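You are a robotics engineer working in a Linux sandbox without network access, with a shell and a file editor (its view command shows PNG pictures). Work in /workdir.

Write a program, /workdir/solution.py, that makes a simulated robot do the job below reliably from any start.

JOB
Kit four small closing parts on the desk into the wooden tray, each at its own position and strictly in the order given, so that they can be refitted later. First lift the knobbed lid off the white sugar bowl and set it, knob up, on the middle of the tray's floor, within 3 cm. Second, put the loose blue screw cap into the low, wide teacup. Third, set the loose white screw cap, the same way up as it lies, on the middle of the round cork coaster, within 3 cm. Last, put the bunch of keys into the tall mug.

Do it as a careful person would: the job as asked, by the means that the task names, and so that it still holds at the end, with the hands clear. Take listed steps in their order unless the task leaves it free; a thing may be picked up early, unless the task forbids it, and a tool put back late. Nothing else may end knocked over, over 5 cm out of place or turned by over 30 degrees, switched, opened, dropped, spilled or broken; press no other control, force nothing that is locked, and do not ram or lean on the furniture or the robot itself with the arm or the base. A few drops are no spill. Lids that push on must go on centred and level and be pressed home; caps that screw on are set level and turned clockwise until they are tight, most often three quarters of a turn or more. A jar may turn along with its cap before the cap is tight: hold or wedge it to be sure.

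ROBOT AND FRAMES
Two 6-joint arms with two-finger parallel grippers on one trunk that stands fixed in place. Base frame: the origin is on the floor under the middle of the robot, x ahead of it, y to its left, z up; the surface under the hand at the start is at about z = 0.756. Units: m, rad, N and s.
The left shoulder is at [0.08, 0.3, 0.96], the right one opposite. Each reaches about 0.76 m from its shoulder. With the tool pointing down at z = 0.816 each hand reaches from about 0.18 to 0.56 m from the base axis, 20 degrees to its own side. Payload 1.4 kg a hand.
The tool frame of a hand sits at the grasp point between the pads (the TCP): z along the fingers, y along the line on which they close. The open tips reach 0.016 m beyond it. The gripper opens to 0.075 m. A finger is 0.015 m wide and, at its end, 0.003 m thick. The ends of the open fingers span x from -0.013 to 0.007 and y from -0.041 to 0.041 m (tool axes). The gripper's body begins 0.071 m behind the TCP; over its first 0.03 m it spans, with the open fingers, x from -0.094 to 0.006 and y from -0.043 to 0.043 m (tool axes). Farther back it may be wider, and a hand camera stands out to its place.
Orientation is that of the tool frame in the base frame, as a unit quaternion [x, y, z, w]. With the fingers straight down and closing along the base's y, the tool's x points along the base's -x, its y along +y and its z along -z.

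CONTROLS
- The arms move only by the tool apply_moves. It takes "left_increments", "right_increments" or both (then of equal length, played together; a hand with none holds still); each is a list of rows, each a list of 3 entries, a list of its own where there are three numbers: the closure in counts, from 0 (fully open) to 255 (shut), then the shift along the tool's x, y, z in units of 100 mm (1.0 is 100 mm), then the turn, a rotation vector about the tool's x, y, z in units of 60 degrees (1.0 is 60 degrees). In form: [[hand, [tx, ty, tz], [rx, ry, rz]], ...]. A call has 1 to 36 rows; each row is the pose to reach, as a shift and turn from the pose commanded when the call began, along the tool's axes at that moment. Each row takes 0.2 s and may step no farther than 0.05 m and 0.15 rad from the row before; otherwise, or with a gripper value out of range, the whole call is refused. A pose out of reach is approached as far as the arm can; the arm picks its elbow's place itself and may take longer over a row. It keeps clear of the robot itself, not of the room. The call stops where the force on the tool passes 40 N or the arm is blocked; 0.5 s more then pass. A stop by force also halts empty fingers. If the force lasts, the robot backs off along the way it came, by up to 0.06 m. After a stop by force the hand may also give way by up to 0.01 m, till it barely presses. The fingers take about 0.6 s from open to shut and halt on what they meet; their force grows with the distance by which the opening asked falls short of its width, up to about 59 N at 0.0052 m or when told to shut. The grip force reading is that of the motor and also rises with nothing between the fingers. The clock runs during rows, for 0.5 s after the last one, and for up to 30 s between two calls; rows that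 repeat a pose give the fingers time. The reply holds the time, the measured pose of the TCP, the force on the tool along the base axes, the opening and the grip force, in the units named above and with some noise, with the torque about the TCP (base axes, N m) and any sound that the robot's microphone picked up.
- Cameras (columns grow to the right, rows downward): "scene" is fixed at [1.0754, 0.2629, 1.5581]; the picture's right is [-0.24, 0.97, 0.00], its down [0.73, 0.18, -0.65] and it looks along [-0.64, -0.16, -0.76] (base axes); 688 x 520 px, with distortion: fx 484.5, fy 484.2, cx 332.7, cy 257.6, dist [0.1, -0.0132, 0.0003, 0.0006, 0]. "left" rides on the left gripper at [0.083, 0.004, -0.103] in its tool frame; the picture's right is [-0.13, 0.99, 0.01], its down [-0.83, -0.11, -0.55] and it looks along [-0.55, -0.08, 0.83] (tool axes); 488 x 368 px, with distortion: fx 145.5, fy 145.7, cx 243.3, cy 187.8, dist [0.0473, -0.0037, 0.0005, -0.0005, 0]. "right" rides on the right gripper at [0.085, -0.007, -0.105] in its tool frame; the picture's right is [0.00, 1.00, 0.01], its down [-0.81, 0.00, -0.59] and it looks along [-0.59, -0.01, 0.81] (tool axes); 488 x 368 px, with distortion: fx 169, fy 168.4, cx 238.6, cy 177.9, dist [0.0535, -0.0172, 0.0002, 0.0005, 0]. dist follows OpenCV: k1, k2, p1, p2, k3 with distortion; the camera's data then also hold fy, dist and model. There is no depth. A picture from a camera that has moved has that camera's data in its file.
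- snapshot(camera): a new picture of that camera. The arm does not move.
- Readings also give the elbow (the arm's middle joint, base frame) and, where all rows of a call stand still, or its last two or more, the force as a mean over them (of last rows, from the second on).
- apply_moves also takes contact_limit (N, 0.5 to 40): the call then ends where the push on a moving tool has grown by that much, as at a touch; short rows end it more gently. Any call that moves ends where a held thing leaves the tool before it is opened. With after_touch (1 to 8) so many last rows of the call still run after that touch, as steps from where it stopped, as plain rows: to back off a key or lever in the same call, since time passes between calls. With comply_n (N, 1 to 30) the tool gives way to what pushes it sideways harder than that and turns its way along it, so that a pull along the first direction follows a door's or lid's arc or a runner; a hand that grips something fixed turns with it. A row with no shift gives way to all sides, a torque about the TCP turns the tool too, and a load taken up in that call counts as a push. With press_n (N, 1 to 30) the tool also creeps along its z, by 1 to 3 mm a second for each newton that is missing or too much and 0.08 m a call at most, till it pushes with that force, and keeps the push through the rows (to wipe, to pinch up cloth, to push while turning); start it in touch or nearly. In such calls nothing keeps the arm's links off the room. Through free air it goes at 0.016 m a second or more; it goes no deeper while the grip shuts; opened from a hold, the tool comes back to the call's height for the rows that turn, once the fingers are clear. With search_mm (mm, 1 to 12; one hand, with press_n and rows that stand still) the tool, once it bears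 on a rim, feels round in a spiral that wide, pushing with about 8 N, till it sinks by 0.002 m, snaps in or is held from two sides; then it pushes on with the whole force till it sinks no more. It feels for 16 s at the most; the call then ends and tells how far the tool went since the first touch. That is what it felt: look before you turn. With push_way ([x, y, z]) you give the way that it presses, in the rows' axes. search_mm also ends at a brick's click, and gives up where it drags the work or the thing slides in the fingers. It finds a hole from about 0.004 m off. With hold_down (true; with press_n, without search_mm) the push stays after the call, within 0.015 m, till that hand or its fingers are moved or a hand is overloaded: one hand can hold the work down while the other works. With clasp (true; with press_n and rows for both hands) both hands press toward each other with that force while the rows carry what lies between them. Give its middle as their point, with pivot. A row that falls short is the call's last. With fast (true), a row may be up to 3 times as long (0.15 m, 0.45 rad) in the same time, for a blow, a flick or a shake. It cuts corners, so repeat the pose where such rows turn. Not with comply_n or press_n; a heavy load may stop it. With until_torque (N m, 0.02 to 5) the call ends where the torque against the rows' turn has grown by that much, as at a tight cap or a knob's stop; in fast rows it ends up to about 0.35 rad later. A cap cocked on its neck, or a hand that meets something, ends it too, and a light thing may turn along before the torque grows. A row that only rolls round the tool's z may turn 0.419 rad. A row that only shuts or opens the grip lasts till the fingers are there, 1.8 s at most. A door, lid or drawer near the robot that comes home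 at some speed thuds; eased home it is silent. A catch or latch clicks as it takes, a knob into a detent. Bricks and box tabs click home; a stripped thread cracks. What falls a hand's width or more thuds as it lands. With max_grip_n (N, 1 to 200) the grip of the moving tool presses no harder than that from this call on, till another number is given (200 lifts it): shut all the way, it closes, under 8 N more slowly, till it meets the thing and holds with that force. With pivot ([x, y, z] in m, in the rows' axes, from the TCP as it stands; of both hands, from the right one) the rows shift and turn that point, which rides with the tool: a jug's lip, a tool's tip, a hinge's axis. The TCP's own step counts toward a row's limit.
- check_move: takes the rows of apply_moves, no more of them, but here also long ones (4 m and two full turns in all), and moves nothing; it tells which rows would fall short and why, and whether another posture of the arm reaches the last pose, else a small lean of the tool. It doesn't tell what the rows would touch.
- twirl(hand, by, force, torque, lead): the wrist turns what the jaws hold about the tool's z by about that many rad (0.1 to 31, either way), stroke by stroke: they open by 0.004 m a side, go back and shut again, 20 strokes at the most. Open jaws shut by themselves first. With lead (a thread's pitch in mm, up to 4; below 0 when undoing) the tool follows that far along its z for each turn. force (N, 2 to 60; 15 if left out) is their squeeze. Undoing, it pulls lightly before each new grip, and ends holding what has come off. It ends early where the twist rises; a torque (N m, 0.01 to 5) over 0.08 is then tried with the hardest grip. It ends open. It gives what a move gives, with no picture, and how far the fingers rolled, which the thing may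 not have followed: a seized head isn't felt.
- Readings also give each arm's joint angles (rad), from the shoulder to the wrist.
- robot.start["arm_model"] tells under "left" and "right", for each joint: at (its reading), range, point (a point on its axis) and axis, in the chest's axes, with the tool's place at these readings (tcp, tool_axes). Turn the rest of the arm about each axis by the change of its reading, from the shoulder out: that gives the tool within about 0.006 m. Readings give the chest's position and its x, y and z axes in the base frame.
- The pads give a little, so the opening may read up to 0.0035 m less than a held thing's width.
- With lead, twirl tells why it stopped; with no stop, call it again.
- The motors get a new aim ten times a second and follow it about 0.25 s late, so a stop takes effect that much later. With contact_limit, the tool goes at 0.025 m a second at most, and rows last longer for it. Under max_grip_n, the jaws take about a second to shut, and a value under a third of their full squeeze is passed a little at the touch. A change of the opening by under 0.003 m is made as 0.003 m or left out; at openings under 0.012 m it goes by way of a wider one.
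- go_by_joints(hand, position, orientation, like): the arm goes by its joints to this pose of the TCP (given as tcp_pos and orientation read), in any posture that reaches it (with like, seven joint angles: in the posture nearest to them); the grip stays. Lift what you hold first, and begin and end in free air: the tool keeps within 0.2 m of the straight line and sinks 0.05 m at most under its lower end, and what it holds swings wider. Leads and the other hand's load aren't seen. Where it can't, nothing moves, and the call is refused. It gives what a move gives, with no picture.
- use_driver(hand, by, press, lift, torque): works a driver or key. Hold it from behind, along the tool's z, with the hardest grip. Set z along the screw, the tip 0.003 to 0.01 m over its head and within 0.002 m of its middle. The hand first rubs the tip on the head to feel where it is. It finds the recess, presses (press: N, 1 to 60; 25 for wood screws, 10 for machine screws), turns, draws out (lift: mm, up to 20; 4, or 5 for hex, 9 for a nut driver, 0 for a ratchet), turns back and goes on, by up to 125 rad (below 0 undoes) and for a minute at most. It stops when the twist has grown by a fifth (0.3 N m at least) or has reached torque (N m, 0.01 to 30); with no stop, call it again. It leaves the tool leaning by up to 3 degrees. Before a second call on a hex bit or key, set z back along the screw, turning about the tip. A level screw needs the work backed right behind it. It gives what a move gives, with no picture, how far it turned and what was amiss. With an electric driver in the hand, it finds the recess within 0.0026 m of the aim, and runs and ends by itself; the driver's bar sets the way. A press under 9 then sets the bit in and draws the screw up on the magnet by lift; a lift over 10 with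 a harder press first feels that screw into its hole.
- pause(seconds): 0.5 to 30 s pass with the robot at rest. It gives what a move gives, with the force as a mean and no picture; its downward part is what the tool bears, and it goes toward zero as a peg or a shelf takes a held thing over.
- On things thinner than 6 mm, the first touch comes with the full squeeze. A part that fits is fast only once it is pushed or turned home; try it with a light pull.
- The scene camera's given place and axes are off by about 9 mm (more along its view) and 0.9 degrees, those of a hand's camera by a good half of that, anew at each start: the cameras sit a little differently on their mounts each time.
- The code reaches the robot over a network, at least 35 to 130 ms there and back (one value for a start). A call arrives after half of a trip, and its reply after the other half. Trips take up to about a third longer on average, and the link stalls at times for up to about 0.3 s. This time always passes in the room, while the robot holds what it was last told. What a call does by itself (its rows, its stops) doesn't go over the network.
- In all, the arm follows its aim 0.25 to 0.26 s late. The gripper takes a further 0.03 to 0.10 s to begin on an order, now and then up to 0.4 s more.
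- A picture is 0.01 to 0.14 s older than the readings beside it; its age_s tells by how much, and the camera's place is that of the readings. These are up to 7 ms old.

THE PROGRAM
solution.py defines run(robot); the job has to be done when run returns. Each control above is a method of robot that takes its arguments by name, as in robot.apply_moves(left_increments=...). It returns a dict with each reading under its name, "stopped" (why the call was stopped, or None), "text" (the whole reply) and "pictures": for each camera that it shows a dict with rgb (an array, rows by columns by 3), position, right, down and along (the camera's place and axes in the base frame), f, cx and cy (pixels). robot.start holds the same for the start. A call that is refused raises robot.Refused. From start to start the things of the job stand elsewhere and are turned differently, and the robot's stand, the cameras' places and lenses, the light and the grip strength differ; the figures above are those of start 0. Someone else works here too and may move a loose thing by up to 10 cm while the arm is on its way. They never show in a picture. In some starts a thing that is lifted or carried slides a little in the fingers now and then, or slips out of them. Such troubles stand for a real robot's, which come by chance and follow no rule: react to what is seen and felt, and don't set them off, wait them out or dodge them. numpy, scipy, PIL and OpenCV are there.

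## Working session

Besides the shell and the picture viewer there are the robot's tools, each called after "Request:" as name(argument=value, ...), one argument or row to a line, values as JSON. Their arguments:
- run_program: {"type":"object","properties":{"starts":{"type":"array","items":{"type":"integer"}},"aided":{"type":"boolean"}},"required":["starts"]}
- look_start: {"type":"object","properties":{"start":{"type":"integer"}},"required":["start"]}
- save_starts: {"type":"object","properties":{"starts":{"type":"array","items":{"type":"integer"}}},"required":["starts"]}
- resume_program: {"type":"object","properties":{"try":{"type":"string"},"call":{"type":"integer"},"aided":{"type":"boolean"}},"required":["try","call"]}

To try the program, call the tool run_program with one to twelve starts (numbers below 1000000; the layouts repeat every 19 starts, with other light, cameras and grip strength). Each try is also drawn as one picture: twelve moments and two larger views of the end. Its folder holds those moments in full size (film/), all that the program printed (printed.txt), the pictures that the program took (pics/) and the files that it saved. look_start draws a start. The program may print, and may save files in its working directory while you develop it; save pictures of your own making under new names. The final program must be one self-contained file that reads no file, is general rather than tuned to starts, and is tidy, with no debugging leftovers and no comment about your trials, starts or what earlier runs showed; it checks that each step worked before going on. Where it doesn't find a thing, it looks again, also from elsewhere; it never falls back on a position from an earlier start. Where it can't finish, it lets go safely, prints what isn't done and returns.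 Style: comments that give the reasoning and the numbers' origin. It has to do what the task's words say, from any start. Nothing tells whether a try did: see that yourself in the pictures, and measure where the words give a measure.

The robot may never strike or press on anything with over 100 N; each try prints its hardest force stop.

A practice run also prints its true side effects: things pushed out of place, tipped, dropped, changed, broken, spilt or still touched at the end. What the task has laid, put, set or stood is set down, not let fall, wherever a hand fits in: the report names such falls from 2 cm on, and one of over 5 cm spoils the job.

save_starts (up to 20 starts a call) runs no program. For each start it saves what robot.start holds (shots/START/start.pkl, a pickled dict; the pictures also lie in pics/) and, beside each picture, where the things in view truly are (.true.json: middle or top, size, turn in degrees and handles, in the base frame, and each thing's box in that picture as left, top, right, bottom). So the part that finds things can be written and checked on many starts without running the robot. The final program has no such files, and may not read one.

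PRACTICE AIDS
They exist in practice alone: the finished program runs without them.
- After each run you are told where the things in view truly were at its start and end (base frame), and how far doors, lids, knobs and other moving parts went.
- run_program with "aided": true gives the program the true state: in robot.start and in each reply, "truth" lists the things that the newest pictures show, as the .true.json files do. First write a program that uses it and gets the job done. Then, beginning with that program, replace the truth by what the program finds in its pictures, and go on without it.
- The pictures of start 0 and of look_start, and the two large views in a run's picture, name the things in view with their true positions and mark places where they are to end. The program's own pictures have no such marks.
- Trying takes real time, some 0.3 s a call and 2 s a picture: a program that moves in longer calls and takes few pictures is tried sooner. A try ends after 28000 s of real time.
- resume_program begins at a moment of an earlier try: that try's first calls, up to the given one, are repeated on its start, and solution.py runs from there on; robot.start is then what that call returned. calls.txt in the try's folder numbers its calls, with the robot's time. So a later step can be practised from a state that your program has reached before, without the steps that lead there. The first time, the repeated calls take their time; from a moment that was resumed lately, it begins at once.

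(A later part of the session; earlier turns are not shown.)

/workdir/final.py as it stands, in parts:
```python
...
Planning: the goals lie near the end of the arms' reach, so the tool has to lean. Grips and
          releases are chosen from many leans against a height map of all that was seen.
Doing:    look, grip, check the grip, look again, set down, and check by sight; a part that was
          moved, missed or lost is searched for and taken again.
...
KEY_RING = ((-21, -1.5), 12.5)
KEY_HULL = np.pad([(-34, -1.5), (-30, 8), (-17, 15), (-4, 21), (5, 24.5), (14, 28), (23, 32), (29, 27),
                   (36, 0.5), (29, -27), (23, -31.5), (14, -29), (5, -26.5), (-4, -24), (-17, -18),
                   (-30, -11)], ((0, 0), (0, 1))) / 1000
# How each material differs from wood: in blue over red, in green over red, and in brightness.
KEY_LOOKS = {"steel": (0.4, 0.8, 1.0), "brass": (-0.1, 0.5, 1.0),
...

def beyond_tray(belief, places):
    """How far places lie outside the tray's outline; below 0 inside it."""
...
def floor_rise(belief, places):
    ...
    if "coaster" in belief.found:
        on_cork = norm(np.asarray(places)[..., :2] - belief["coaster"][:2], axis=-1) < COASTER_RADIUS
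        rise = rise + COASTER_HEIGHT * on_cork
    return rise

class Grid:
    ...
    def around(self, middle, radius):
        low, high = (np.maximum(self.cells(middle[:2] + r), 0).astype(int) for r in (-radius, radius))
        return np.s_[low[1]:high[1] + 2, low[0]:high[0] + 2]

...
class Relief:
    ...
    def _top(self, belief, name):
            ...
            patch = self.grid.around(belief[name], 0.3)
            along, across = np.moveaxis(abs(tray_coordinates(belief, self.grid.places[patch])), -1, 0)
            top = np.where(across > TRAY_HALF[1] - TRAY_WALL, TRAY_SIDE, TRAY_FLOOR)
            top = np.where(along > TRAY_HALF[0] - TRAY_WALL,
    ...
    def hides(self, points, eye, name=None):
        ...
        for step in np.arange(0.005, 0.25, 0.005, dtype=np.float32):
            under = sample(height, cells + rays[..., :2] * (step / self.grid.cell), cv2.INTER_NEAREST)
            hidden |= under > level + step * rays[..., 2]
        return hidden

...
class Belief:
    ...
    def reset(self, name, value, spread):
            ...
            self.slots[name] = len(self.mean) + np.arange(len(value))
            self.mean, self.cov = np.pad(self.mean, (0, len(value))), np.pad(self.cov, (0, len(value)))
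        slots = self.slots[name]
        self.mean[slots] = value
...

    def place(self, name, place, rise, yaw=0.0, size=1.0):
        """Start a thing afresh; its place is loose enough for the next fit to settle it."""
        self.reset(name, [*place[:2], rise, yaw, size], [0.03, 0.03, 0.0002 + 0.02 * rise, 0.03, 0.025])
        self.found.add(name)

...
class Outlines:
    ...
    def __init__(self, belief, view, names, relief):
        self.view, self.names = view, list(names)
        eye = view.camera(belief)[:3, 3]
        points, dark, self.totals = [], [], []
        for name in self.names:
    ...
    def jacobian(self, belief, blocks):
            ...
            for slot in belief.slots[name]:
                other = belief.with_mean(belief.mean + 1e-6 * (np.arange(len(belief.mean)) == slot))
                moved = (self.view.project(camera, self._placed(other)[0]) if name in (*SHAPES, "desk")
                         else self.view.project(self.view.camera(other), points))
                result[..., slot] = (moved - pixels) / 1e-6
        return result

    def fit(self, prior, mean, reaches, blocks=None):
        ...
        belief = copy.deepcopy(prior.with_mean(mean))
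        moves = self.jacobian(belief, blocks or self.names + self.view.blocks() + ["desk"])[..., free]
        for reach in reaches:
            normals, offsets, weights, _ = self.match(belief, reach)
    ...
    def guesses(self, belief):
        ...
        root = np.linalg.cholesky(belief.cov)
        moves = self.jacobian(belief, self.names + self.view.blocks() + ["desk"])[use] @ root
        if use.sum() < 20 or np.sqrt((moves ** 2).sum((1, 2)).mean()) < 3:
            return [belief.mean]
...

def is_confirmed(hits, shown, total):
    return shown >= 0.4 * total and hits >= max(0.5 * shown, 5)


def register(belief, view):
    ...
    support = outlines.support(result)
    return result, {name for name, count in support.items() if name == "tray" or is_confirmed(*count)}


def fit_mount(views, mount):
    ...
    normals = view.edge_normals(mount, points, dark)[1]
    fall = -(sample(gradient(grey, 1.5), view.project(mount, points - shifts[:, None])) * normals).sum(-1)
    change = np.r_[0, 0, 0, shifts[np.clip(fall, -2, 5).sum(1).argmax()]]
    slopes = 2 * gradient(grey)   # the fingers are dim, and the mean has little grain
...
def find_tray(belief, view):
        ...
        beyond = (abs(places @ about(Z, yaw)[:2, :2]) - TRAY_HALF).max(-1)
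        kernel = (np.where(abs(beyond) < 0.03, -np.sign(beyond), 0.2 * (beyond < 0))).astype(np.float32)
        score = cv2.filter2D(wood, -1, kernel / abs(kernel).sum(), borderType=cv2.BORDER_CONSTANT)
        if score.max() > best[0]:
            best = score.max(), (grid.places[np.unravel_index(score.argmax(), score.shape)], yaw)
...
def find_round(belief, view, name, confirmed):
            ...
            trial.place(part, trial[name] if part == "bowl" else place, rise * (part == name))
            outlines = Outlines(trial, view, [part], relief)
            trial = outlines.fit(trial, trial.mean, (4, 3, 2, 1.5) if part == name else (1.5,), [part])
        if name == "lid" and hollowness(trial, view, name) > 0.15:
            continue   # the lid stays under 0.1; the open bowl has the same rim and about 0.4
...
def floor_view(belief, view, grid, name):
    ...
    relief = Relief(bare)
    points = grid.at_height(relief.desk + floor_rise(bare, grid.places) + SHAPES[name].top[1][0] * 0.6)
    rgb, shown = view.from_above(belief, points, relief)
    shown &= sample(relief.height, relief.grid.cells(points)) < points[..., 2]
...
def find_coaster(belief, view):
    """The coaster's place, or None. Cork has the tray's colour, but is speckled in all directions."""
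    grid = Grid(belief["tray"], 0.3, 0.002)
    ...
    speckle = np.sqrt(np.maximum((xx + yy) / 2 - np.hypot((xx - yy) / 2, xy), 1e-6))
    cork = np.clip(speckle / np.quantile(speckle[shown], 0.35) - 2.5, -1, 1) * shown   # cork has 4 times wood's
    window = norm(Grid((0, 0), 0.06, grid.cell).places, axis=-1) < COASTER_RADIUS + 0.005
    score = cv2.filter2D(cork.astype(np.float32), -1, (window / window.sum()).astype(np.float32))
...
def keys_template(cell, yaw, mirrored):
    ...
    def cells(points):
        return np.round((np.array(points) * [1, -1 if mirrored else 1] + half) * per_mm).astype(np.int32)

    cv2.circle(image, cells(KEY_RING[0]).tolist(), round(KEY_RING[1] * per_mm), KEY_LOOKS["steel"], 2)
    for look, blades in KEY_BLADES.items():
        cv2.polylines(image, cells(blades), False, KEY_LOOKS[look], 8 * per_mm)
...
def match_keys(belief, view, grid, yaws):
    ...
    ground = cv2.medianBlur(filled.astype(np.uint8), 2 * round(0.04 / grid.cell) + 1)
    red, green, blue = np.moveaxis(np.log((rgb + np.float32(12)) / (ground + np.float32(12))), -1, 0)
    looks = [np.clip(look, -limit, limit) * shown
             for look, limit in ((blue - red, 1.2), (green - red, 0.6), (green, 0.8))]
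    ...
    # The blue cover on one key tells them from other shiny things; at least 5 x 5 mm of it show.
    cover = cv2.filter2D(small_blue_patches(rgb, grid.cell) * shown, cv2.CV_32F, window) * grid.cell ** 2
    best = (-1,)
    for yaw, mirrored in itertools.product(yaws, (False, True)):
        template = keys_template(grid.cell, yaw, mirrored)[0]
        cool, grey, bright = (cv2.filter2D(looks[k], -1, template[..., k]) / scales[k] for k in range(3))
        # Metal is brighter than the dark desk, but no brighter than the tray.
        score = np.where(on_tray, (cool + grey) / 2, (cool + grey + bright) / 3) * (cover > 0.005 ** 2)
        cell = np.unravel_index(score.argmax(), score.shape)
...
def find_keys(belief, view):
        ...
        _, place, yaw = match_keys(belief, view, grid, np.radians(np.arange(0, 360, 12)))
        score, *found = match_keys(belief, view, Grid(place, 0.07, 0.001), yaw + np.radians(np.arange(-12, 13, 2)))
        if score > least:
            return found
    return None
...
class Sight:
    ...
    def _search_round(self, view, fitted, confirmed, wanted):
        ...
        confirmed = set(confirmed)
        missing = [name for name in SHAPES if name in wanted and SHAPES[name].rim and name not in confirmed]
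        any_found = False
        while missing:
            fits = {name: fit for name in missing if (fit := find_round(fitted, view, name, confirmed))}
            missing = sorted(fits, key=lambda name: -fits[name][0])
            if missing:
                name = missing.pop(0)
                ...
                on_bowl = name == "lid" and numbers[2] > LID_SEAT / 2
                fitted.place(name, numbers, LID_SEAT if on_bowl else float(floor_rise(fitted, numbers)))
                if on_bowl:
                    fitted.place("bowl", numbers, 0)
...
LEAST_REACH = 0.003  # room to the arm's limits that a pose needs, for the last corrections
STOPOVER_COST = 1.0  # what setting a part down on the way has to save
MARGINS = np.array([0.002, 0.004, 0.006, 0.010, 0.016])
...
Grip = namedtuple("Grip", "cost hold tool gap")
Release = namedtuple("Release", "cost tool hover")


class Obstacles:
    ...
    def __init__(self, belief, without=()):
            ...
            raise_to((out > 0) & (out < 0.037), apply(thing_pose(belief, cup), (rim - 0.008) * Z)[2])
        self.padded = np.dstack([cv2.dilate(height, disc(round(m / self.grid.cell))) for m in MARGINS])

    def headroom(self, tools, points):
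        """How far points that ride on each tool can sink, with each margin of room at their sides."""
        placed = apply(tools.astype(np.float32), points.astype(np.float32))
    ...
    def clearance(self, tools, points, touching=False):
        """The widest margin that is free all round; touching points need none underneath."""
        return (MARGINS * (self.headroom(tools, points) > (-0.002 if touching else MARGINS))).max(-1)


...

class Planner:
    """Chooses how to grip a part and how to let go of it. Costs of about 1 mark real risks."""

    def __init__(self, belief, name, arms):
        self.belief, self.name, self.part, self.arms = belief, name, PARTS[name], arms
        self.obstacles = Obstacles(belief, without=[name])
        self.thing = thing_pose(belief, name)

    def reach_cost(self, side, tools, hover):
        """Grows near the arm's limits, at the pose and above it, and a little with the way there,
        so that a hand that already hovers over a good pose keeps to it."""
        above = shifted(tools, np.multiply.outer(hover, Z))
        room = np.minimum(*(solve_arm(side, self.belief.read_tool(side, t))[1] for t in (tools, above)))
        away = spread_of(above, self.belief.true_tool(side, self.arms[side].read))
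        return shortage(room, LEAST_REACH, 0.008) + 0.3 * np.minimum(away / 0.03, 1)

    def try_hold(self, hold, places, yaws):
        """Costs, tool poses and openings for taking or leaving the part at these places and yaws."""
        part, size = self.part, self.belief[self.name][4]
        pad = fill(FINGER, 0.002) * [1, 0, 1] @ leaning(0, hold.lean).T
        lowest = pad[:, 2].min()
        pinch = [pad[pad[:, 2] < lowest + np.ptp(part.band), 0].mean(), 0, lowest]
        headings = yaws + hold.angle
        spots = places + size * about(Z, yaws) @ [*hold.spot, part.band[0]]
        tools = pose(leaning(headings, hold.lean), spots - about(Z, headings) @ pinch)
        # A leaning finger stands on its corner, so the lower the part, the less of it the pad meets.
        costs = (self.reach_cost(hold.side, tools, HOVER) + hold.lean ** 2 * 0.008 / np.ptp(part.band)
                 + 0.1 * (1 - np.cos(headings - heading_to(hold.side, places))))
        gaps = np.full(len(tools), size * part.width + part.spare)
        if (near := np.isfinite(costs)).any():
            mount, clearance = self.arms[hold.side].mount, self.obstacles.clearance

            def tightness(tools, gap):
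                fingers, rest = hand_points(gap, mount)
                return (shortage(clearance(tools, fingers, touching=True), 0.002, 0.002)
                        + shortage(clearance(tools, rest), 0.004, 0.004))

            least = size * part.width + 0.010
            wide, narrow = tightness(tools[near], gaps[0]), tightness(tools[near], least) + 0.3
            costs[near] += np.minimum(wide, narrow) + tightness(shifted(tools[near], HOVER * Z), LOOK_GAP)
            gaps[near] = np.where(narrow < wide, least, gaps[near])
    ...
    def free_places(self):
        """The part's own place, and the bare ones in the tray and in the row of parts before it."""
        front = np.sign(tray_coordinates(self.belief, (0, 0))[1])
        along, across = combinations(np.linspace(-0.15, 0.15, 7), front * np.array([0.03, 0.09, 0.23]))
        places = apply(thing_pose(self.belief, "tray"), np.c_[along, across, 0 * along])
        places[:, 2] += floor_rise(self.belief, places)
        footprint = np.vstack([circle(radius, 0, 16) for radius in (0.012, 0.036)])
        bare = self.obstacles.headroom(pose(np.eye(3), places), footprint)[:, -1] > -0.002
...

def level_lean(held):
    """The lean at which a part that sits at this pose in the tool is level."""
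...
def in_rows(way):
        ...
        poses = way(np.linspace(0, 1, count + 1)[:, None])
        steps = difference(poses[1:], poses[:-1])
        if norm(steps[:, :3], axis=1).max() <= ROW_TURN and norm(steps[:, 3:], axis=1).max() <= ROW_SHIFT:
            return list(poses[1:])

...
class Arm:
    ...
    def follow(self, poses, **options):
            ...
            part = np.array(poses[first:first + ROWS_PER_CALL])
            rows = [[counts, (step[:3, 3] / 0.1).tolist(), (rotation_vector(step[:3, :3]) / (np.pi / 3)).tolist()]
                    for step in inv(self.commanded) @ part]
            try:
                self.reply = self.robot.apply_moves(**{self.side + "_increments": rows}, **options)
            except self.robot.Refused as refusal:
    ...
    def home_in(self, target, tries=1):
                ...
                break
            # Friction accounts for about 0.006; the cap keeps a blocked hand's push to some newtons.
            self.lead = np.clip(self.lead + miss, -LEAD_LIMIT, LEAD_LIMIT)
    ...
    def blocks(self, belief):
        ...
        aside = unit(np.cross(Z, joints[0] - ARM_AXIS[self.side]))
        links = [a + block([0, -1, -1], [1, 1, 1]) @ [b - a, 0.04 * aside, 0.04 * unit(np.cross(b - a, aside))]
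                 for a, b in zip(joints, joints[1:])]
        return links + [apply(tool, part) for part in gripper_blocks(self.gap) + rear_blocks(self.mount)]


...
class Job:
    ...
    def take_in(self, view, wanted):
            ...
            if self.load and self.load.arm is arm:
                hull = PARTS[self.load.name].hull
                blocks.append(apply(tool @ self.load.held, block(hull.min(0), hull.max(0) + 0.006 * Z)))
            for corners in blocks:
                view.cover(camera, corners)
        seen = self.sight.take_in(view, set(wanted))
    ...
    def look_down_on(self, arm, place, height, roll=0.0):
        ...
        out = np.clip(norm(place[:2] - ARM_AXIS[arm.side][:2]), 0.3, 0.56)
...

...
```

```bash
cd /workdir/dev && cat > t1.py <<'E'
from ed import sub
sub('p1',
("""          releases are chosen from many leans against a height map of all that was seen.
""","""          releases are chosen from many leans against a height map of all that was seen. Where
          no one grip suits both ends, the part is set down on the way and taken anew.
"""))
sub('p2',
(("KEY_HULL = np.pad","# How each material"),
"""KEY_HULL = np.pad([(-34, -1.5), (-30, 8), (-17, 15), (-4, 21), (5, 24.5), (14, 28), (23, 32),
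                   (29, 27), (36, 0.5), (29, -27), (23, -31.5), (14, -29), (5, -26.5), (-4, -24),
                   (-17, -18), (-30, -11)], ((0, 0), (0, 1))) / 1000
"""),
("""        on_cork = norm(np.asarray(places)[..., :2] - belief["coaster"][:2], axis=-1) < COASTER_RADIUS
        rise = rise + COASTER_HEIGHT * on_cork
""","""        distance = norm(np.asarray(places)[..., :2] - belief["coaster"][:2], axis=-1)
        rise = rise + COASTER_HEIGHT * (distance < COASTER_RADIUS)
"""),
("""        low, high = (np.maximum(self.cells(middle[:2] + r), 0).astype(int) for r in (-radius, radius))
""","""        low, high = (np.maximum(self.cells(middle[:2] + offset), 0).astype(int)
                     for offset in (-radius, radius))
"""),
("""            along, across = np.moveaxis(abs(tray_coordinates(belief, self.grid.places[patch])), -1, 0)
""","""            places = abs(tray_coordinates(belief, self.grid.places[patch]))
            along, across = np.moveaxis(places, -1, 0)
"""),
("""            under = sample(height, cells + rays[..., :2] * (step / self.grid.cell), cv2.INTER_NEAREST)
            hidden |= under > level + step * rays[..., 2]
""","""            passed = cells + rays[..., :2] * (step / self.grid.cell)
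            hidden |= sample(height, passed, cv2.INTER_NEAREST) > level + step * rays[..., 2]
"""))
sub('p3',
("""            self.mean, self.cov = np.pad(self.mean, (0, len(value))), np.pad(self.cov, (0, len(value)))
""","""            self.mean = np.pad(self.mean, (0, len(value)))
            self.cov = np.pad(self.cov, (0, len(value)))
"""),
("""    def place(self, name, place, rise, yaw=0.0, size=1.0):""","""    def place(self, name, place, rise, yaw=0.0):"""),
("""        self.reset(name, [*place[:2], rise, yaw, size], [0.03, 0.03, 0.0002 + 0.02 * rise, 0.03, 0.025])
""","""        spread = [0.03, 0.03, 0.0002 + 0.02 * rise, 0.03, 0.025]
        self.reset(name, [*place[:2], rise, yaw, 1], spread)
"""),
("""                other = belief.with_mean(belief.mean + 1e-6 * (np.arange(len(belief.mean)) == slot))
                moved = (self.view.project(camera, self._placed(other)[0]) if name in (*SHAPES, "desk")
                         else self.view.project(self.view.camera(other), points))
""","""                other = belief.with_mean(belief.mean + 1e-6 * (np.arange(len(belief.mean)) == slot))
                if name in (*SHAPES, "desk"):
                    moved = self.view.project(camera, self._placed(other)[0])
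                else:
                    moved = self.view.project(self.view.camera(other), points)
"""),
("""        moves = self.jacobian(belief, blocks or self.names + self.view.blocks() + ["desk"])[..., free]
""","""        moves = self.jacobian(belief, blocks or self.blocks)[..., free]
"""),
("""        moves = self.jacobian(belief, self.names + self.view.blocks() + ["desk"])[use] @ root
""","""        moves = self.jacobian(belief, self.blocks)[use] @ root
"""),
("""        self.view, self.names = view, list(names)
""","""        self.view, self.names = view, list(names)
        self.blocks = self.names + view.blocks() + ["desk"]
"""),
("""    return result, {name for name, count in support.items() if name == "tray" or is_confirmed(*count)}
""","""    return result, {name for name in support if name == "tray" or is_confirmed(*support[name])}
"""),
("""    fall = -(sample(gradient(grey, 1.5), view.project(mount, points - shifts[:, None])) * normals).sum(-1)
""","""    tried = view.project(mount, points - shifts[:, None])
    fall = -(sample(gradient(grey, 1.5), tried) * normals).sum(-1)
"""),
("""def is_confirmed(hits, shown, total):
""","""def is_confirmed(hits, shown, total):
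    \"\"\"Whether enough of an outline is in view, and half of that lies on edges.\"\"\"
"""))
sub('p4',
("""        kernel = (np.where(abs(beyond) < 0.03, -np.sign(beyond), 0.2 * (beyond < 0))).astype(np.float32)
        score = cv2.filter2D(wood, -1, kernel / abs(kernel).sum(), borderType=cv2.BORDER_CONSTANT)
""","""        # The outline counts most, as crockery covers much of the inside.
        kernel = np.where(abs(beyond) < 0.03, -np.sign(beyond), 0.2 * (beyond < 0))
        kernel = (kernel / abs(kernel).sum()).astype(np.float32)
        score = cv2.filter2D(wood, -1, kernel, borderType=cv2.BORDER_CONSTANT)
"""),
("""            outlines = Outlines(trial, view, [part], relief)
            trial = outlines.fit(trial, trial.mean, (4, 3, 2, 1.5) if part == name else (1.5,), [part])
""","""            reaches = (4, 3, 2, 1.5) if part == name else (1.5,)
            trial = Outlines(trial, view, [part], relief).fit(trial, trial.mean, reaches, [part])
"""),
("""    points = grid.at_height(relief.desk + floor_rise(bare, grid.places) + SHAPES[name].top[1][0] * 0.6)
""","""    thickness = SHAPES[name].top[1][0]
    points = grid.at_height(relief.desk + floor_rise(bare, grid.places) + 0.6 * thickness)
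"""),
('''"""The coaster's place, or None. Cork has the tray's colour, but is speckled in all directions."""''',
 '''"""The coaster's place, or None. Cork has the tray's colour, but is speckled."""'''),
("""    cork = np.clip(speckle / np.quantile(speckle[shown], 0.35) - 2.5, -1, 1) * shown   # cork has 4 times wood's
""","""    # Cork has about four times the speckle of wood, which covers most of the floor.
    cork = np.clip(speckle / np.quantile(speckle[shown], 0.35) - 2.5, -1, 1) * shown
"""),
("""        return np.round((np.array(points) * [1, -1 if mirrored else 1] + half) * per_mm).astype(np.int32)

    cv2.circle(image, cells(KEY_RING[0]).tolist(), round(KEY_RING[1] * per_mm), KEY_LOOKS["steel"], 2)
""","""        points = np.array(points) * [1, -1 if mirrored else 1]
        return np.round((points + half) * per_mm).astype(np.int32)

    middle, radius = KEY_RING
    cv2.circle(image, cells(middle).tolist(), round(radius * per_mm), KEY_LOOKS["steel"], 2)
"""),
("""    red, green, blue = np.moveaxis(np.log((rgb + np.float32(12)) / (ground + np.float32(12))), -1, 0)
""","""    floor = np.float32(12)   # keeps the grain of dark pixels out of the ratios
    red, green, blue = np.moveaxis(np.log((rgb + floor) / (ground + floor)), -1, 0)
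"""),
("""    cover = cv2.filter2D(small_blue_patches(rgb, grid.cell) * shown, cv2.CV_32F, window) * grid.cell ** 2
""","""    blue_cells = cv2.filter2D(small_blue_patches(rgb, grid.cell) * shown, cv2.CV_32F, window)
    has_cover = blue_cells * grid.cell ** 2 > 0.005 ** 2
"""),
("""        cool, grey, bright = (cv2.filter2D(looks[k], -1, template[..., k]) / scales[k] for k in range(3))
""","""        cool, grey, bright = (cv2.filter2D(looks[k], -1, template[..., k]) / scales[k]
                              for k in range(3))
"""),
(" * (cover > 0.005 ** 2)"," * has_cover"),
("""        score, *found = match_keys(belief, view, Grid(place, 0.07, 0.001), yaw + np.radians(np.arange(-12, 13, 2)))
""","""        score, *found = match_keys(belief, view, Grid(place, 0.07, 0.001),
                                   yaw + np.radians(np.arange(-12, 13, 2)))
"""),
("""        missing = [name for name in SHAPES if name in wanted and SHAPES[name].rim and name not in confirmed]
""","""        missing = [name for name in SHAPES if name in wanted - confirmed and SHAPES[name].rim]
"""),
("""            fits = {name: fit for name in missing if (fit := find_round(fitted, view, name, confirmed))}
""","""            fits = {name: fit for name in missing
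                    if (fit := find_round(fitted, view, name, confirmed))}
"""),
("""                fitted.place(name, numbers, LID_SEAT if on_bowl else float(floor_rise(fitted, numbers)))
""","""                rise = LID_SEAT if on_bowl else float(floor_rise(fitted, numbers))
                fitted.place(name, numbers, rise)
"""))
sub('p5',
("""        self.padded = np.dstack([cv2.dilate(height, disc(round(m / self.grid.cell))) for m in MARGINS])
""","""        self.padded = np.dstack([cv2.dilate(height, disc(round(margin / self.grid.cell)))
                                 for margin in MARGINS])
"""),
('''"""How far points that ride on each tool can sink, with each margin of room at their sides."""''',
 '''"""How far points that ride on each tool can sink, with each margin free beside them."""'''),
("""        return (MARGINS * (self.headroom(tools, points) > (-0.002 if touching else MARGINS))).max(-1)
""","""        is_free = self.headroom(tools, points) > (-0.002 if touching else MARGINS)
        return (MARGINS * is_free).max(-1)
"""),
(("class Planner:","def level_lean"),'''class Planner:
    """Chooses how to grip a part and how to let go of it. Costs of about 1 mark real risks."""

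    def __init__(self, belief, name, arms):
        self.belief, self.name, self.part, self.arms = belief, name, PARTS[name], arms
        self.obstacles = Obstacles(belief, without=[name])
        self.thing = thing_pose(belief, name)
        self.place, self.yaw, self.size = self.thing[:3, 3], *belief[name][3:]

    def reach_cost(self, side, tools, hover):
        """Grows near the arm's limits, at the pose and above it, and a little with the way there,
        so that a hand that already hovers over a good pose keeps to it."""
        above = shifted(tools, np.multiply.outer(hover, Z))
        rooms = [solve_arm(side, self.belief.read_tool(side, poses))[1] for poses in (tools, above)]
        away = spread_of(above, self.belief.true_tool(side, self.arms[side].read))
        return shortage(np.minimum(*rooms), LEAST_REACH, 0.008) + 0.3 * np.minimum(away / 0.03, 1)

    def tightness(self, side, tools, gap):
        """Grows as the hand nears other things; the fingers' place is known best."""
        fingers, rest = hand_points(gap, self.arms[side].mount)
        return (shortage(self.obstacles.clearance(tools, fingers, touching=True), 0.002, 0.002)
                + shortage(self.obstacles.clearance(tools, rest), 0.004, 0.004))

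    def try_hold(self, hold, places, yaws):
        """Costs, tool poses and openings to take or leave the part at these places and yaws."""
        part, side, depth = self.part, hold.side, np.ptp(self.part.band)
        pad = fill(FINGER, 0.002) * [1, 0, 1] @ leaning(0, hold.lean).T
        lowest = pad[:, 2].min()
        pinch = [pad[pad[:, 2] < lowest + depth, 0].mean(), 0, lowest]
        headings = np.atleast_1d(yaws if hold.angle is None else yaws + hold.angle)
        spots = places + self.size * about(Z, yaws) @ [*hold.spot, part.band[0]]
        tools = pose(leaning(headings, hold.lean), spots - about(Z, headings) @ pinch)
        # A leaning finger stands on its corner: the lower the part, the less of it the pad meets.
        costs = (self.reach_cost(side, tools, HOVER) + hold.lean ** 2 * 0.008 / depth
                 + 0.1 * (1 - np.cos(headings - heading_to(side, places))))
        gaps = np.full(len(tools), self.size * part.width + part.spare)
        if (near := np.isfinite(costs)).any():
            # Beside another thing the jaws may have to come down less widely open.
            least = self.size * part.width + 0.010
            wide = self.tightness(side, tools[near], gaps[0])
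            narrow = self.tightness(side, tools[near], least) + 0.3
            costs[near] += np.minimum(wide, narrow)
            costs[near] += self.tightness(side, shifted(tools[near], HOVER * Z), LOOK_GAP)
            gaps[near] = np.where(narrow < wide, least, gaps[near])
        return costs, tools, gaps

    def grip(self, hold):
        """That hold on the part as it lies, from the best side if its angle is free; or None."""
        angles = np.radians(np.arange(-180, 180, 6)) if hold.angle is None else np.r_[hold.angle]
        costs, tools, gaps = self.try_hold(hold._replace(angle=angles), self.place, self.yaw)
        return cheapest(Grip(cost, hold._replace(angle=angle), tool, gap)
                        for cost, angle, tool, gap in zip(costs, angles, tools, gaps))

    def release_poses(self, side, held):
        """Tool poses that bring the part over its goal, and how far each turns and rolls aside."""
        part, goal, is_keys = self.part, goal_of(self.belief, self.name), self.name == "keys"
        if part.goal in CUPS:
            turns, leans = np.arange(-60, 61, 15), np.arange(0, 86, 4)
        else:
            turns, leans = np.arange(-60, 61, 7.5), np.degrees(level_lean(held)) + [-6, -3, 0, 3, 6]
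        rolls = np.arange(-30, 31, 15) if is_keys else 0
        turn, lean, roll = np.radians(combinations(turns, leans, rolls))
        axes = leaning(heading_to(side, goal) + turn, lean, roll)
        middle = apply(held, part.hull).mean(0)
        tools = pose(axes, goal + (0.07 if is_keys else 0.02) * Z - axes @ middle)
        possible = solve_arm(side, tools)[1] > -0.03   # the slack may still bring these in reach
        if is_keys:
            # Lying flat they span the mug, so they go in steeply and with their narrow end first.
            possible &= axes[:, 2] @ unit(held[:3, 0]) > 0.65
        return tools[possible], np.hypot(turn, roll)[possible]

    def landing_cost(self, heights, tilt):
        """The cost of letting go with the hull's points that high over the goal, and tilted so."""
        if self.name == "keys":   # upright on the mug's floor, their middle is 0.035 high
            flatness = np.maximum(np.radians(65) - tilt, 0)
            return (heights.mean(1) - 0.06) / 0.03 + (flatness / 0.35) ** 2
        fall = heights.mean(1) - self.part.hull[:, 2].mean()
        if self.part.goal in CUPS:
            return (fall / 0.02) ** 2 + (tilt / 1.5) ** 2
        return np.where(fall < 0.015, (fall / 0.006) ** 2, np.inf) + (tilt / 0.2) ** 2

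    def release(self, side, held):
        """The best pose in which to let go at the goal, with the part at pose held in the tool."""
        part, obstacles = self.part, self.obstacles
        goal, in_cup = goal_of(self.belief, self.name), part.goal in CUPS
        tools, aside = self.release_poses(side, held)
        if len(tools) == 0:
            return None
        # Each pose is tried on the goal's middle and on three rings within the slack.
        offsets = np.vstack([np.zeros(3), circle(0.4, 0, 6), circle(0.7, 0, 8), circle(1, 0, 8)])
        which, where = combinations(range(len(tools)), range(len(offsets)))
        offsets = offsets[where] @ about(Z, heading_to(side, goal)).T
        tools = shifted(tools[which], part.slack * offsets)
        # Lower each until the part, the opened fingers or the rest of the hand would touch.
        hull = apply(held, part.hull)
        fingers, rest = hand_points(part.width + LET_GO, self.arms[side].mount)
        margin = 2 if self.name == "keys" else 0   # the keys' seat in the fingers is less certain
        sink = np.minimum(obstacles.headroom(tools, np.vstack([hull, fingers]))[:, margin],
                          obstacles.headroom(tools, rest)[:, 2] - MARGINS[2] - 1e-4)
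        tools = shifted(tools, -sink[:, None] * Z)
        heights = apply(tools, hull)[..., 2] - goal[2]
        tilt = np.arccos(np.clip(tools[:, 2, :3] @ unit(held[:3, 2]), -1, 1))
        hover = np.full(len(tools), HOVER)
        if in_cup:
            hover = np.maximum(SHAPES[part.goal].rim[1] + 0.012 - heights.min(1), 0.02)
        cost = (self.landing_cost(heights, tilt) + self.reach_cost(side, tools, hover)
                + shortage(obstacles.clearance(tools, rest), 0.004, 0.004)
                + 0.1 * aside[which] ** 2 + (0.3 if in_cup else 0.8) * (offsets ** 2).sum(1))
        best = cost.argmin()
        return cheapest([Release(cost[best], tools[best], hover[best])])

    def free_places(self):
        """The part's own place, and the bare ones in the tray and in the row of parts before it."""
        along, across = combinations(np.linspace(-0.15, 0.15, 7), (0.03, 0.09, 0.23))
        places = tray_places(self.belief, along, across)
        places[:, 2] += floor_rise(self.belief, places)
        footprint = np.vstack([circle(radius, 0, 16) for radius in (0.012, 0.036)])
        bare = self.obstacles.headroom(pose(np.eye(3), places), footprint)[:, -1] > -0.002
        return np.vstack([self.place, places[bare]])

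    def transfer(self):
        """The grip that, with all that follows, costs least; None if there is none.

        With it comes a stopover if no one grip does well at both ends: the tool pose at which to
        set the part down, turned or nearer, for a better grip or for the other hand.
        """
        holds = [Hold(side, spot, angle, lean) for side in SIDES
                 for spot, angle in self.part.pinches for lean in np.radians(np.arange(0, 61, 5))]

        @functools.cache
        def release_cost(hold):
            tool = self.try_hold(hold, self.place, self.yaw)[1][0]
            release = self.release(hold.side, inv(tool) @ self.thing)
            return release.cost if release else np.inf

        grips = {hold: grip for hold in holds if (grip := self.grip(hold))}
        direct = cheapest(Transfer(grip.cost + release_cost(hold), grip, None)
                          for hold, grip in grips.items())
        if not grips or direct and direct.cost < FAIR_COST:
            return direct
        places, yaws = self.free_places(), np.radians(np.arange(0, 360, 15))
        stands = np.repeat(places, len(yaws), 0), np.tile(yaws, len(places))
        tried = {hold: self.try_hold(hold, *stands) for hold in holds}
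        onward = np.min([tried[hold][0] + release_cost(hold) for hold in holds], 0)
        if self.part.pinches is MIDDLE:   # a round part can be taken anew from any side
            onward = np.repeat(onward.reshape(len(places), -1).min(1), len(yaws))
        options = [direct]
        for hold, grip in grips.items():
            costs = grip.cost + tried[hold][0] + onward + STOPOVER_COST
            options.append(Transfer(costs.min(), grip, tried[hold][1][costs.argmin()]))
        return cheapest(options)


'''),
("""STOPOVER_COST = 1.0  #""","""FAIR_COST = 3.0      # under this, carrying a part straight to its goal is good enough
STOPOVER_COST = 1.0  #"""),
("""Release = namedtuple("Release", "cost tool hover")
""","""Release = namedtuple("Release", "cost tool hover")
Transfer = namedtuple("Transfer", "cost grip stopover")
"""))
sub('p2',("""def beyond_tray(belief, places):""",'''def tray_places(belief, along, toward_robot):
    """Points on the desk, given along the tray and across it toward the robot."""
    across = np.sign(tray_coordinates(belief, (0, 0))[1]) * np.asarray(toward_robot)
    return apply(thing_pose(belief, "tray"), np.c_[along, across, 0 * across])


def beyond_tray(belief, places):'''))
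sub('p6',
("""        steps = difference(poses[1:], poses[:-1])
        if norm(steps[:, :3], axis=1).max() <= ROW_TURN and norm(steps[:, 3:], axis=1).max() <= ROW_SHIFT:
""","""        turn, shift = norm(difference(poses[1:], poses[:-1]).reshape(-1, 2, 3), axis=2).max(0)
        if turn <= ROW_TURN and shift <= ROW_SHIFT:
"""),
("""            rows = [[counts, (step[:3, 3] / 0.1).tolist(), (rotation_vector(step[:3, :3]) / (np.pi / 3)).tolist()]
                    for step in inv(self.commanded) @ part]
""","""            rows = [[counts, (step[:3, 3] / 0.1).tolist(),
                     (rotation_vector(step[:3, :3]) / np.radians(60)).tolist()]
                    for step in inv(self.commanded) @ part]
"""),
("""# Friction accounts for about 0.006; the cap keeps a blocked hand's push to some newtons.""",
 """# Friction accounts for about 0.006; the limit keeps a blocked hand's push light."""),
("""        links = [a + block([0, -1, -1], [1, 1, 1]) @ [b - a, 0.04 * aside, 0.04 * unit(np.cross(b - a, aside))]
                 for a, b in zip(joints, joints[1:])]
        return links + [apply(tool, part) for part in gripper_blocks(self.gap) + rear_blocks(self.mount)]
""","""        beam = block([0, -0.04, -0.04], [1, 0.04, 0.04])
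        links = [a + beam @ [b - a, aside, unit(np.cross(b - a, aside))]
                 for a, b in zip(joints, joints[1:])]
        hand = gripper_blocks(self.gap) + rear_blocks(self.mount)
        return links + [apply(tool, part) for part in hand]
"""))
sub('p7',
("""                hull = PARTS[self.load.name].hull
                blocks.append(apply(tool @ self.load.held, block(hull.min(0), hull.max(0) + 0.006 * Z)))
""","""                hull = PARTS[self.load.name].hull
                corners = block(hull.min(0), hull.max(0) + 0.006 * Z)
                blocks.append(apply(tool @ self.load.held, corners))
"""),
("""        tcp = ARM_AXIS[arm.side] * [1, 1, 0] + about(Z, heading) @ [out, 0, self.belief["desk"][0] + height]
""","""        level = self.belief["desk"][0] + height
        tcp = ARM_AXIS[arm.side] * [1, 1, 0] + about(Z, heading) @ [out, 0, level]
"""),
('''"""Three views of the tray at different rolls give the camera's seat and the joints' errors."""''',
 '''"""Views of the tray at three rolls give the camera's seat and the joints' errors."""'''),
("""        front = np.sign(tray_coordinates(self.belief, (0, 0))[1])
        spots = [apply(thing_pose(self.belief, "tray"), [along, front * across, 0])
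                 for across, along in ((0.22, 0), (0.22, -0.2), (0.22, 0.2), (0, 0.13), (0, -0.13))]
        for spot in spots:
""","""        for spot in tray_places(self.belief, (0, -0.2, 0.2, 0.13, -0.13), (0.22, 0.22, 0.22, 0, 0)):
"""),
("""        self.look_down_on(arm, place + about(Z, heading_to(arm.side, place)) @ [0.04, -0.05, 0], 0.2, np.pi / 2)
""","""        beside = about(Z, heading_to(arm.side, place)) @ [0.04, -0.05, 0]
        self.look_down_on(arm, place + beside, 0.2, np.pi / 2)
"""),
("""        arm.travel(lowest_clear_way(arm.side, arm.read, self.belief.read_tool(arm.side, tool), is_clear))
""","""        end = self.belief.read_tool(arm.side, tool)
        arm.travel(lowest_clear_way(arm.side, arm.read, end, is_clear))
"""),
("""            grip, stopover = planner.transfer()
            note("grip", name, grip, stopover)
            if grip is None:
                raise Setback(f"no hand can take the {name} to the {PARTS[name].goal}")
""","""            transfer = planner.transfer()
            if transfer is None:
                raise Setback(f"no hand can take the {name} to the {PARTS[name].goal}")
            _, grip, stopover = transfer
            note("grip", name, grip._replace(cost=transfer.cost), stopover)
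"""),
("""        short = arm.lower_to(self.belief.read_tool(arm.side, shifted(tool, 0 if in_cup else -0.001 * Z)))
""","""        aim = shifted(tool, 0 if in_cup else -0.001 * Z)
        short = arm.lower_to(self.belief.read_tool(arm.side, aim))
"""),
("""        # A cup's wall can hide a part: one that was let go of in there and is nowhere else is inside.
        if missing == {name} and goal in CUPS and (name in self.dropped_in or self.shows_in_cup(name)):
""","""        # A cup's wall can hide a part: one that was let go of there and is nowhere else is inside.
        hidden = missing == {name} and goal in CUPS
        if hidden and (name in self.dropped_in or self.shows_in_cup(name)):
"""))
E
python3 t1.py && cd .. && ./build.sh && grep -n '.\{101,\}' final.py; python3 dev/unused.py; cat dev/e2.py
```

```text
1161:            raise_to((out > 0) & (out < 0.037), apply(thing_pose(belief, cup), (rim - 0.008) * Z)[2])
1682:        """Carry the load over its goal, and let go once the pictures from there confirm the goal."""
import sys,pickle,json,time,sol,types
from sol import *
from e1 import truth
def true_belief(i):
    th=[]
    for c in('scene','left','right'): th+=json.load(open(f'/workdir/shots/{i}/pics/000_{c}.true.json'))['things']
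    T=truth(th);b=Belief();z=T['tray'][0][2];b.mean[0]=z
    for n in('tray','teacup','mug','lid','coaster','keys'): t=T[n][0];b.place(n,t,max(t[2]-z,0),t[3])
    b.place('bowl',b['lid'],0)
    c=sorted(T['cap'],key=lambda t:tray_coordinates(b,t)[0]);b.place('white cap',c[0],0);b.place('blue cap',c[-1],0)
    d=pickle.load(open(f'/workdir/shots/{i}/start.pkl','rb'))
    arms={}
    for s in SIDES:
        r=pose(Rotation.from_quat(d[s+'_orientation']).as_matrix(),d[s+'_tcp_pos'])
        arms[s]=types.SimpleNamespace(read=r,mount=inv(r)@View(d['pictures'][s]).given)
    return b,arms
def describe(b,n,arms):
    t=time.time();P=Planner(b,n,arms);goal=goal_of(b,n);g,stop=P.transfer();pre=''
    if g is None: return f'{n[0]} NONE'
    ln=lambda T:round(np.degrees(np.arccos(np.clip(-T[2,2],-1,1))))
    held=inv(g.tool)@thing_pose(b,n)
    if stop is not None:
        th=stop@held;pre=f'[{g.hold.side[0].upper()} {g.cost:.1f} ln{ln(g.tool)} to {(tray_coordinates(b,th[:3,3])*100).round()}] '
        b=copy.deepcopy(b);b.place(n,th[:3,3],th[2,3]-b['desk'][0],np.arctan2(th[1,0],th[0,0]));P=Planner(b,n,arms);g,stop=P.transfer()
        if stop is not None: return pre+f' AGAIN {g.cost:.1f}'
        held=inv(g.tool)@thing_pose(b,n)
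    r=P.release(g.hold.side,held);th=r.tool@held;H=apply(th,PARTS[n].hull)
    return f'{n[0]} {pre}{g.hold.side[0].upper()}{round(np.degrees(g.hold.angle)) if n=="keys" else ""} {g.cost-r.cost-.3:.1f}+{r.cost-.3:.1f} ln{ln(g.tool)}/{ln(r.tool)} o{norm(H.mean(0)[:2]-goal[:2])*1000:.0f} f{(H[:,2].min()-goal[2])*1000:.0f} t{np.degrees(np.arccos(min(1,th[2,2]))):.0f} {time.time()-t:.0f}s'
if __name__=='__main__':
  for i in map(int,sys.argv[2:]):
    b,arms=true_belief(i);o=[]
    for n in PARTS:
        if sys.argv[1]=='k':
            if n=='keys':
                for yaw in range(0,360,90): b.mean[b.slots[n][3]]=np.radians(yaw+i*20);o.append(describe(b,n,arms))
        else: o.append(describe(b,n,arms))
        g=goal_of(b,n)
        if PARTS[n].goal in CUPS: b.found.discard(n)
        else: b.place(n,g,g[2]-b['desk'][0])
    print(i,' | '.join(o),flush=True)
```

```bash
cd /workdir/dev && python3 - <<'E'
from ed import sub
sub('p5',("""            raise_to((out > 0) & (out < 0.037), apply(thing_pose(belief, cup), (rim - 0.008) * Z)[2])
""","""            top = apply(thing_pose(belief, cup), (rim - 0.008) * Z)[2]
            raise_to((out > 0) & (out < 0.037), top)
"""))
sub('p7',('"""Carry the load over its goal, and let go once the pictures from there confirm the goal."""','"""Carry the load over its goal, and let go once pictures from there confirm the goal."""'))
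E
cd .. && ./build.sh && cd dev && sed -i 's/g,stop=P.transfer()/c_,g,stop=P.transfer();g=g._replace(cost=c_)/g' e2.py && python3 e2.py a 2 6 7 && mkdir -p /tmp/old && cat ../src_bak2/p?_*.py > /tmp/old/sol.py && printf '\ndef note(*a): pass\n' >> /tmp/old/sol.py && cp e1.py /tmp/old/ && sed 's/c_,g,stop=P.transfer();g=g._replace(cost=c_)/g,stop=P.transfer()/g' e2.py > /tmp/old/e2.py && cd /tmp/old && python3 e2.py a 2 6 7
```

```text
2 l L 0.6+2.3 ln55/58 o20 f0 t3 1s | b R 0.3+1.8 ln30/44 o11 f20 t14 3s | w L 0.4+0.1 ln35/35 o0 f0 t0 1s | k L0 0.8+1.5 ln30/84 o4 f59 t55 1s
6 l L 0.4+0.1 ln40/40 o0 f0 t0 3s | b R 0.4+2.6 ln40/48 o11 f23 t8 4s | w L 0.1+0.1 ln5/5 o0 f-0 t0 4s | k [R 3.1 ln0 to [  5. -23.]] R0 0.2+0.5 ln0/68 o4 f36 t68 20s
7 l R 0.6+1.0 ln55/55 o8 f-0 t0 2s | b R 0.1+0.4 ln10/16 o0 f11 t6 8s | w L 0.5+0.7 ln45/51 o7 f0 t6 1s | k L35 0.2+1.5 ln0/80 o6 f48 t80 1s
2 l L 0.6+2.3 ln55/58 o20 f0 t3 1s | b R 0.3+1.8 ln30/44 o11 f20 t14 3s | w L 0.4+0.1 ln35/35 o0 f0 t0 1s | k L0 0.8+1.5 ln30/84 o4 f59 t55 1s
6 l L 0.4+0.1 ln40/40 o0 f0 t0 2s | b R 0.4+2.6 ln40/48 o11 f23 t8 4s | w L 0.1+0.1 ln5/5 o0 f-0 t0 3s | k [R 3.1 ln0 to [  5. -23.]] R0 0.2+0.5 ln0/68 o4 f36 t68 19s
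7 l R 0.6+1.0 ln55/55 o8 f-0 t0 1s | b R 0.1+0.4 ln10/16 o0 f11 t6 7s | w L 0.5+0.7 ln45/51 o7 f0 t6 1s | k L35 0.2+1.5 ln0/80 o6 f48 t80 1s
```

```bash
cd /workdir && cp final.py solution.py && python3 -c "import ast;ast.parse(open('solution.py').read())" && grep -c '' solution.py && grep -n 'note(\|open(\|truth' solution.py
```

```text
1808
```

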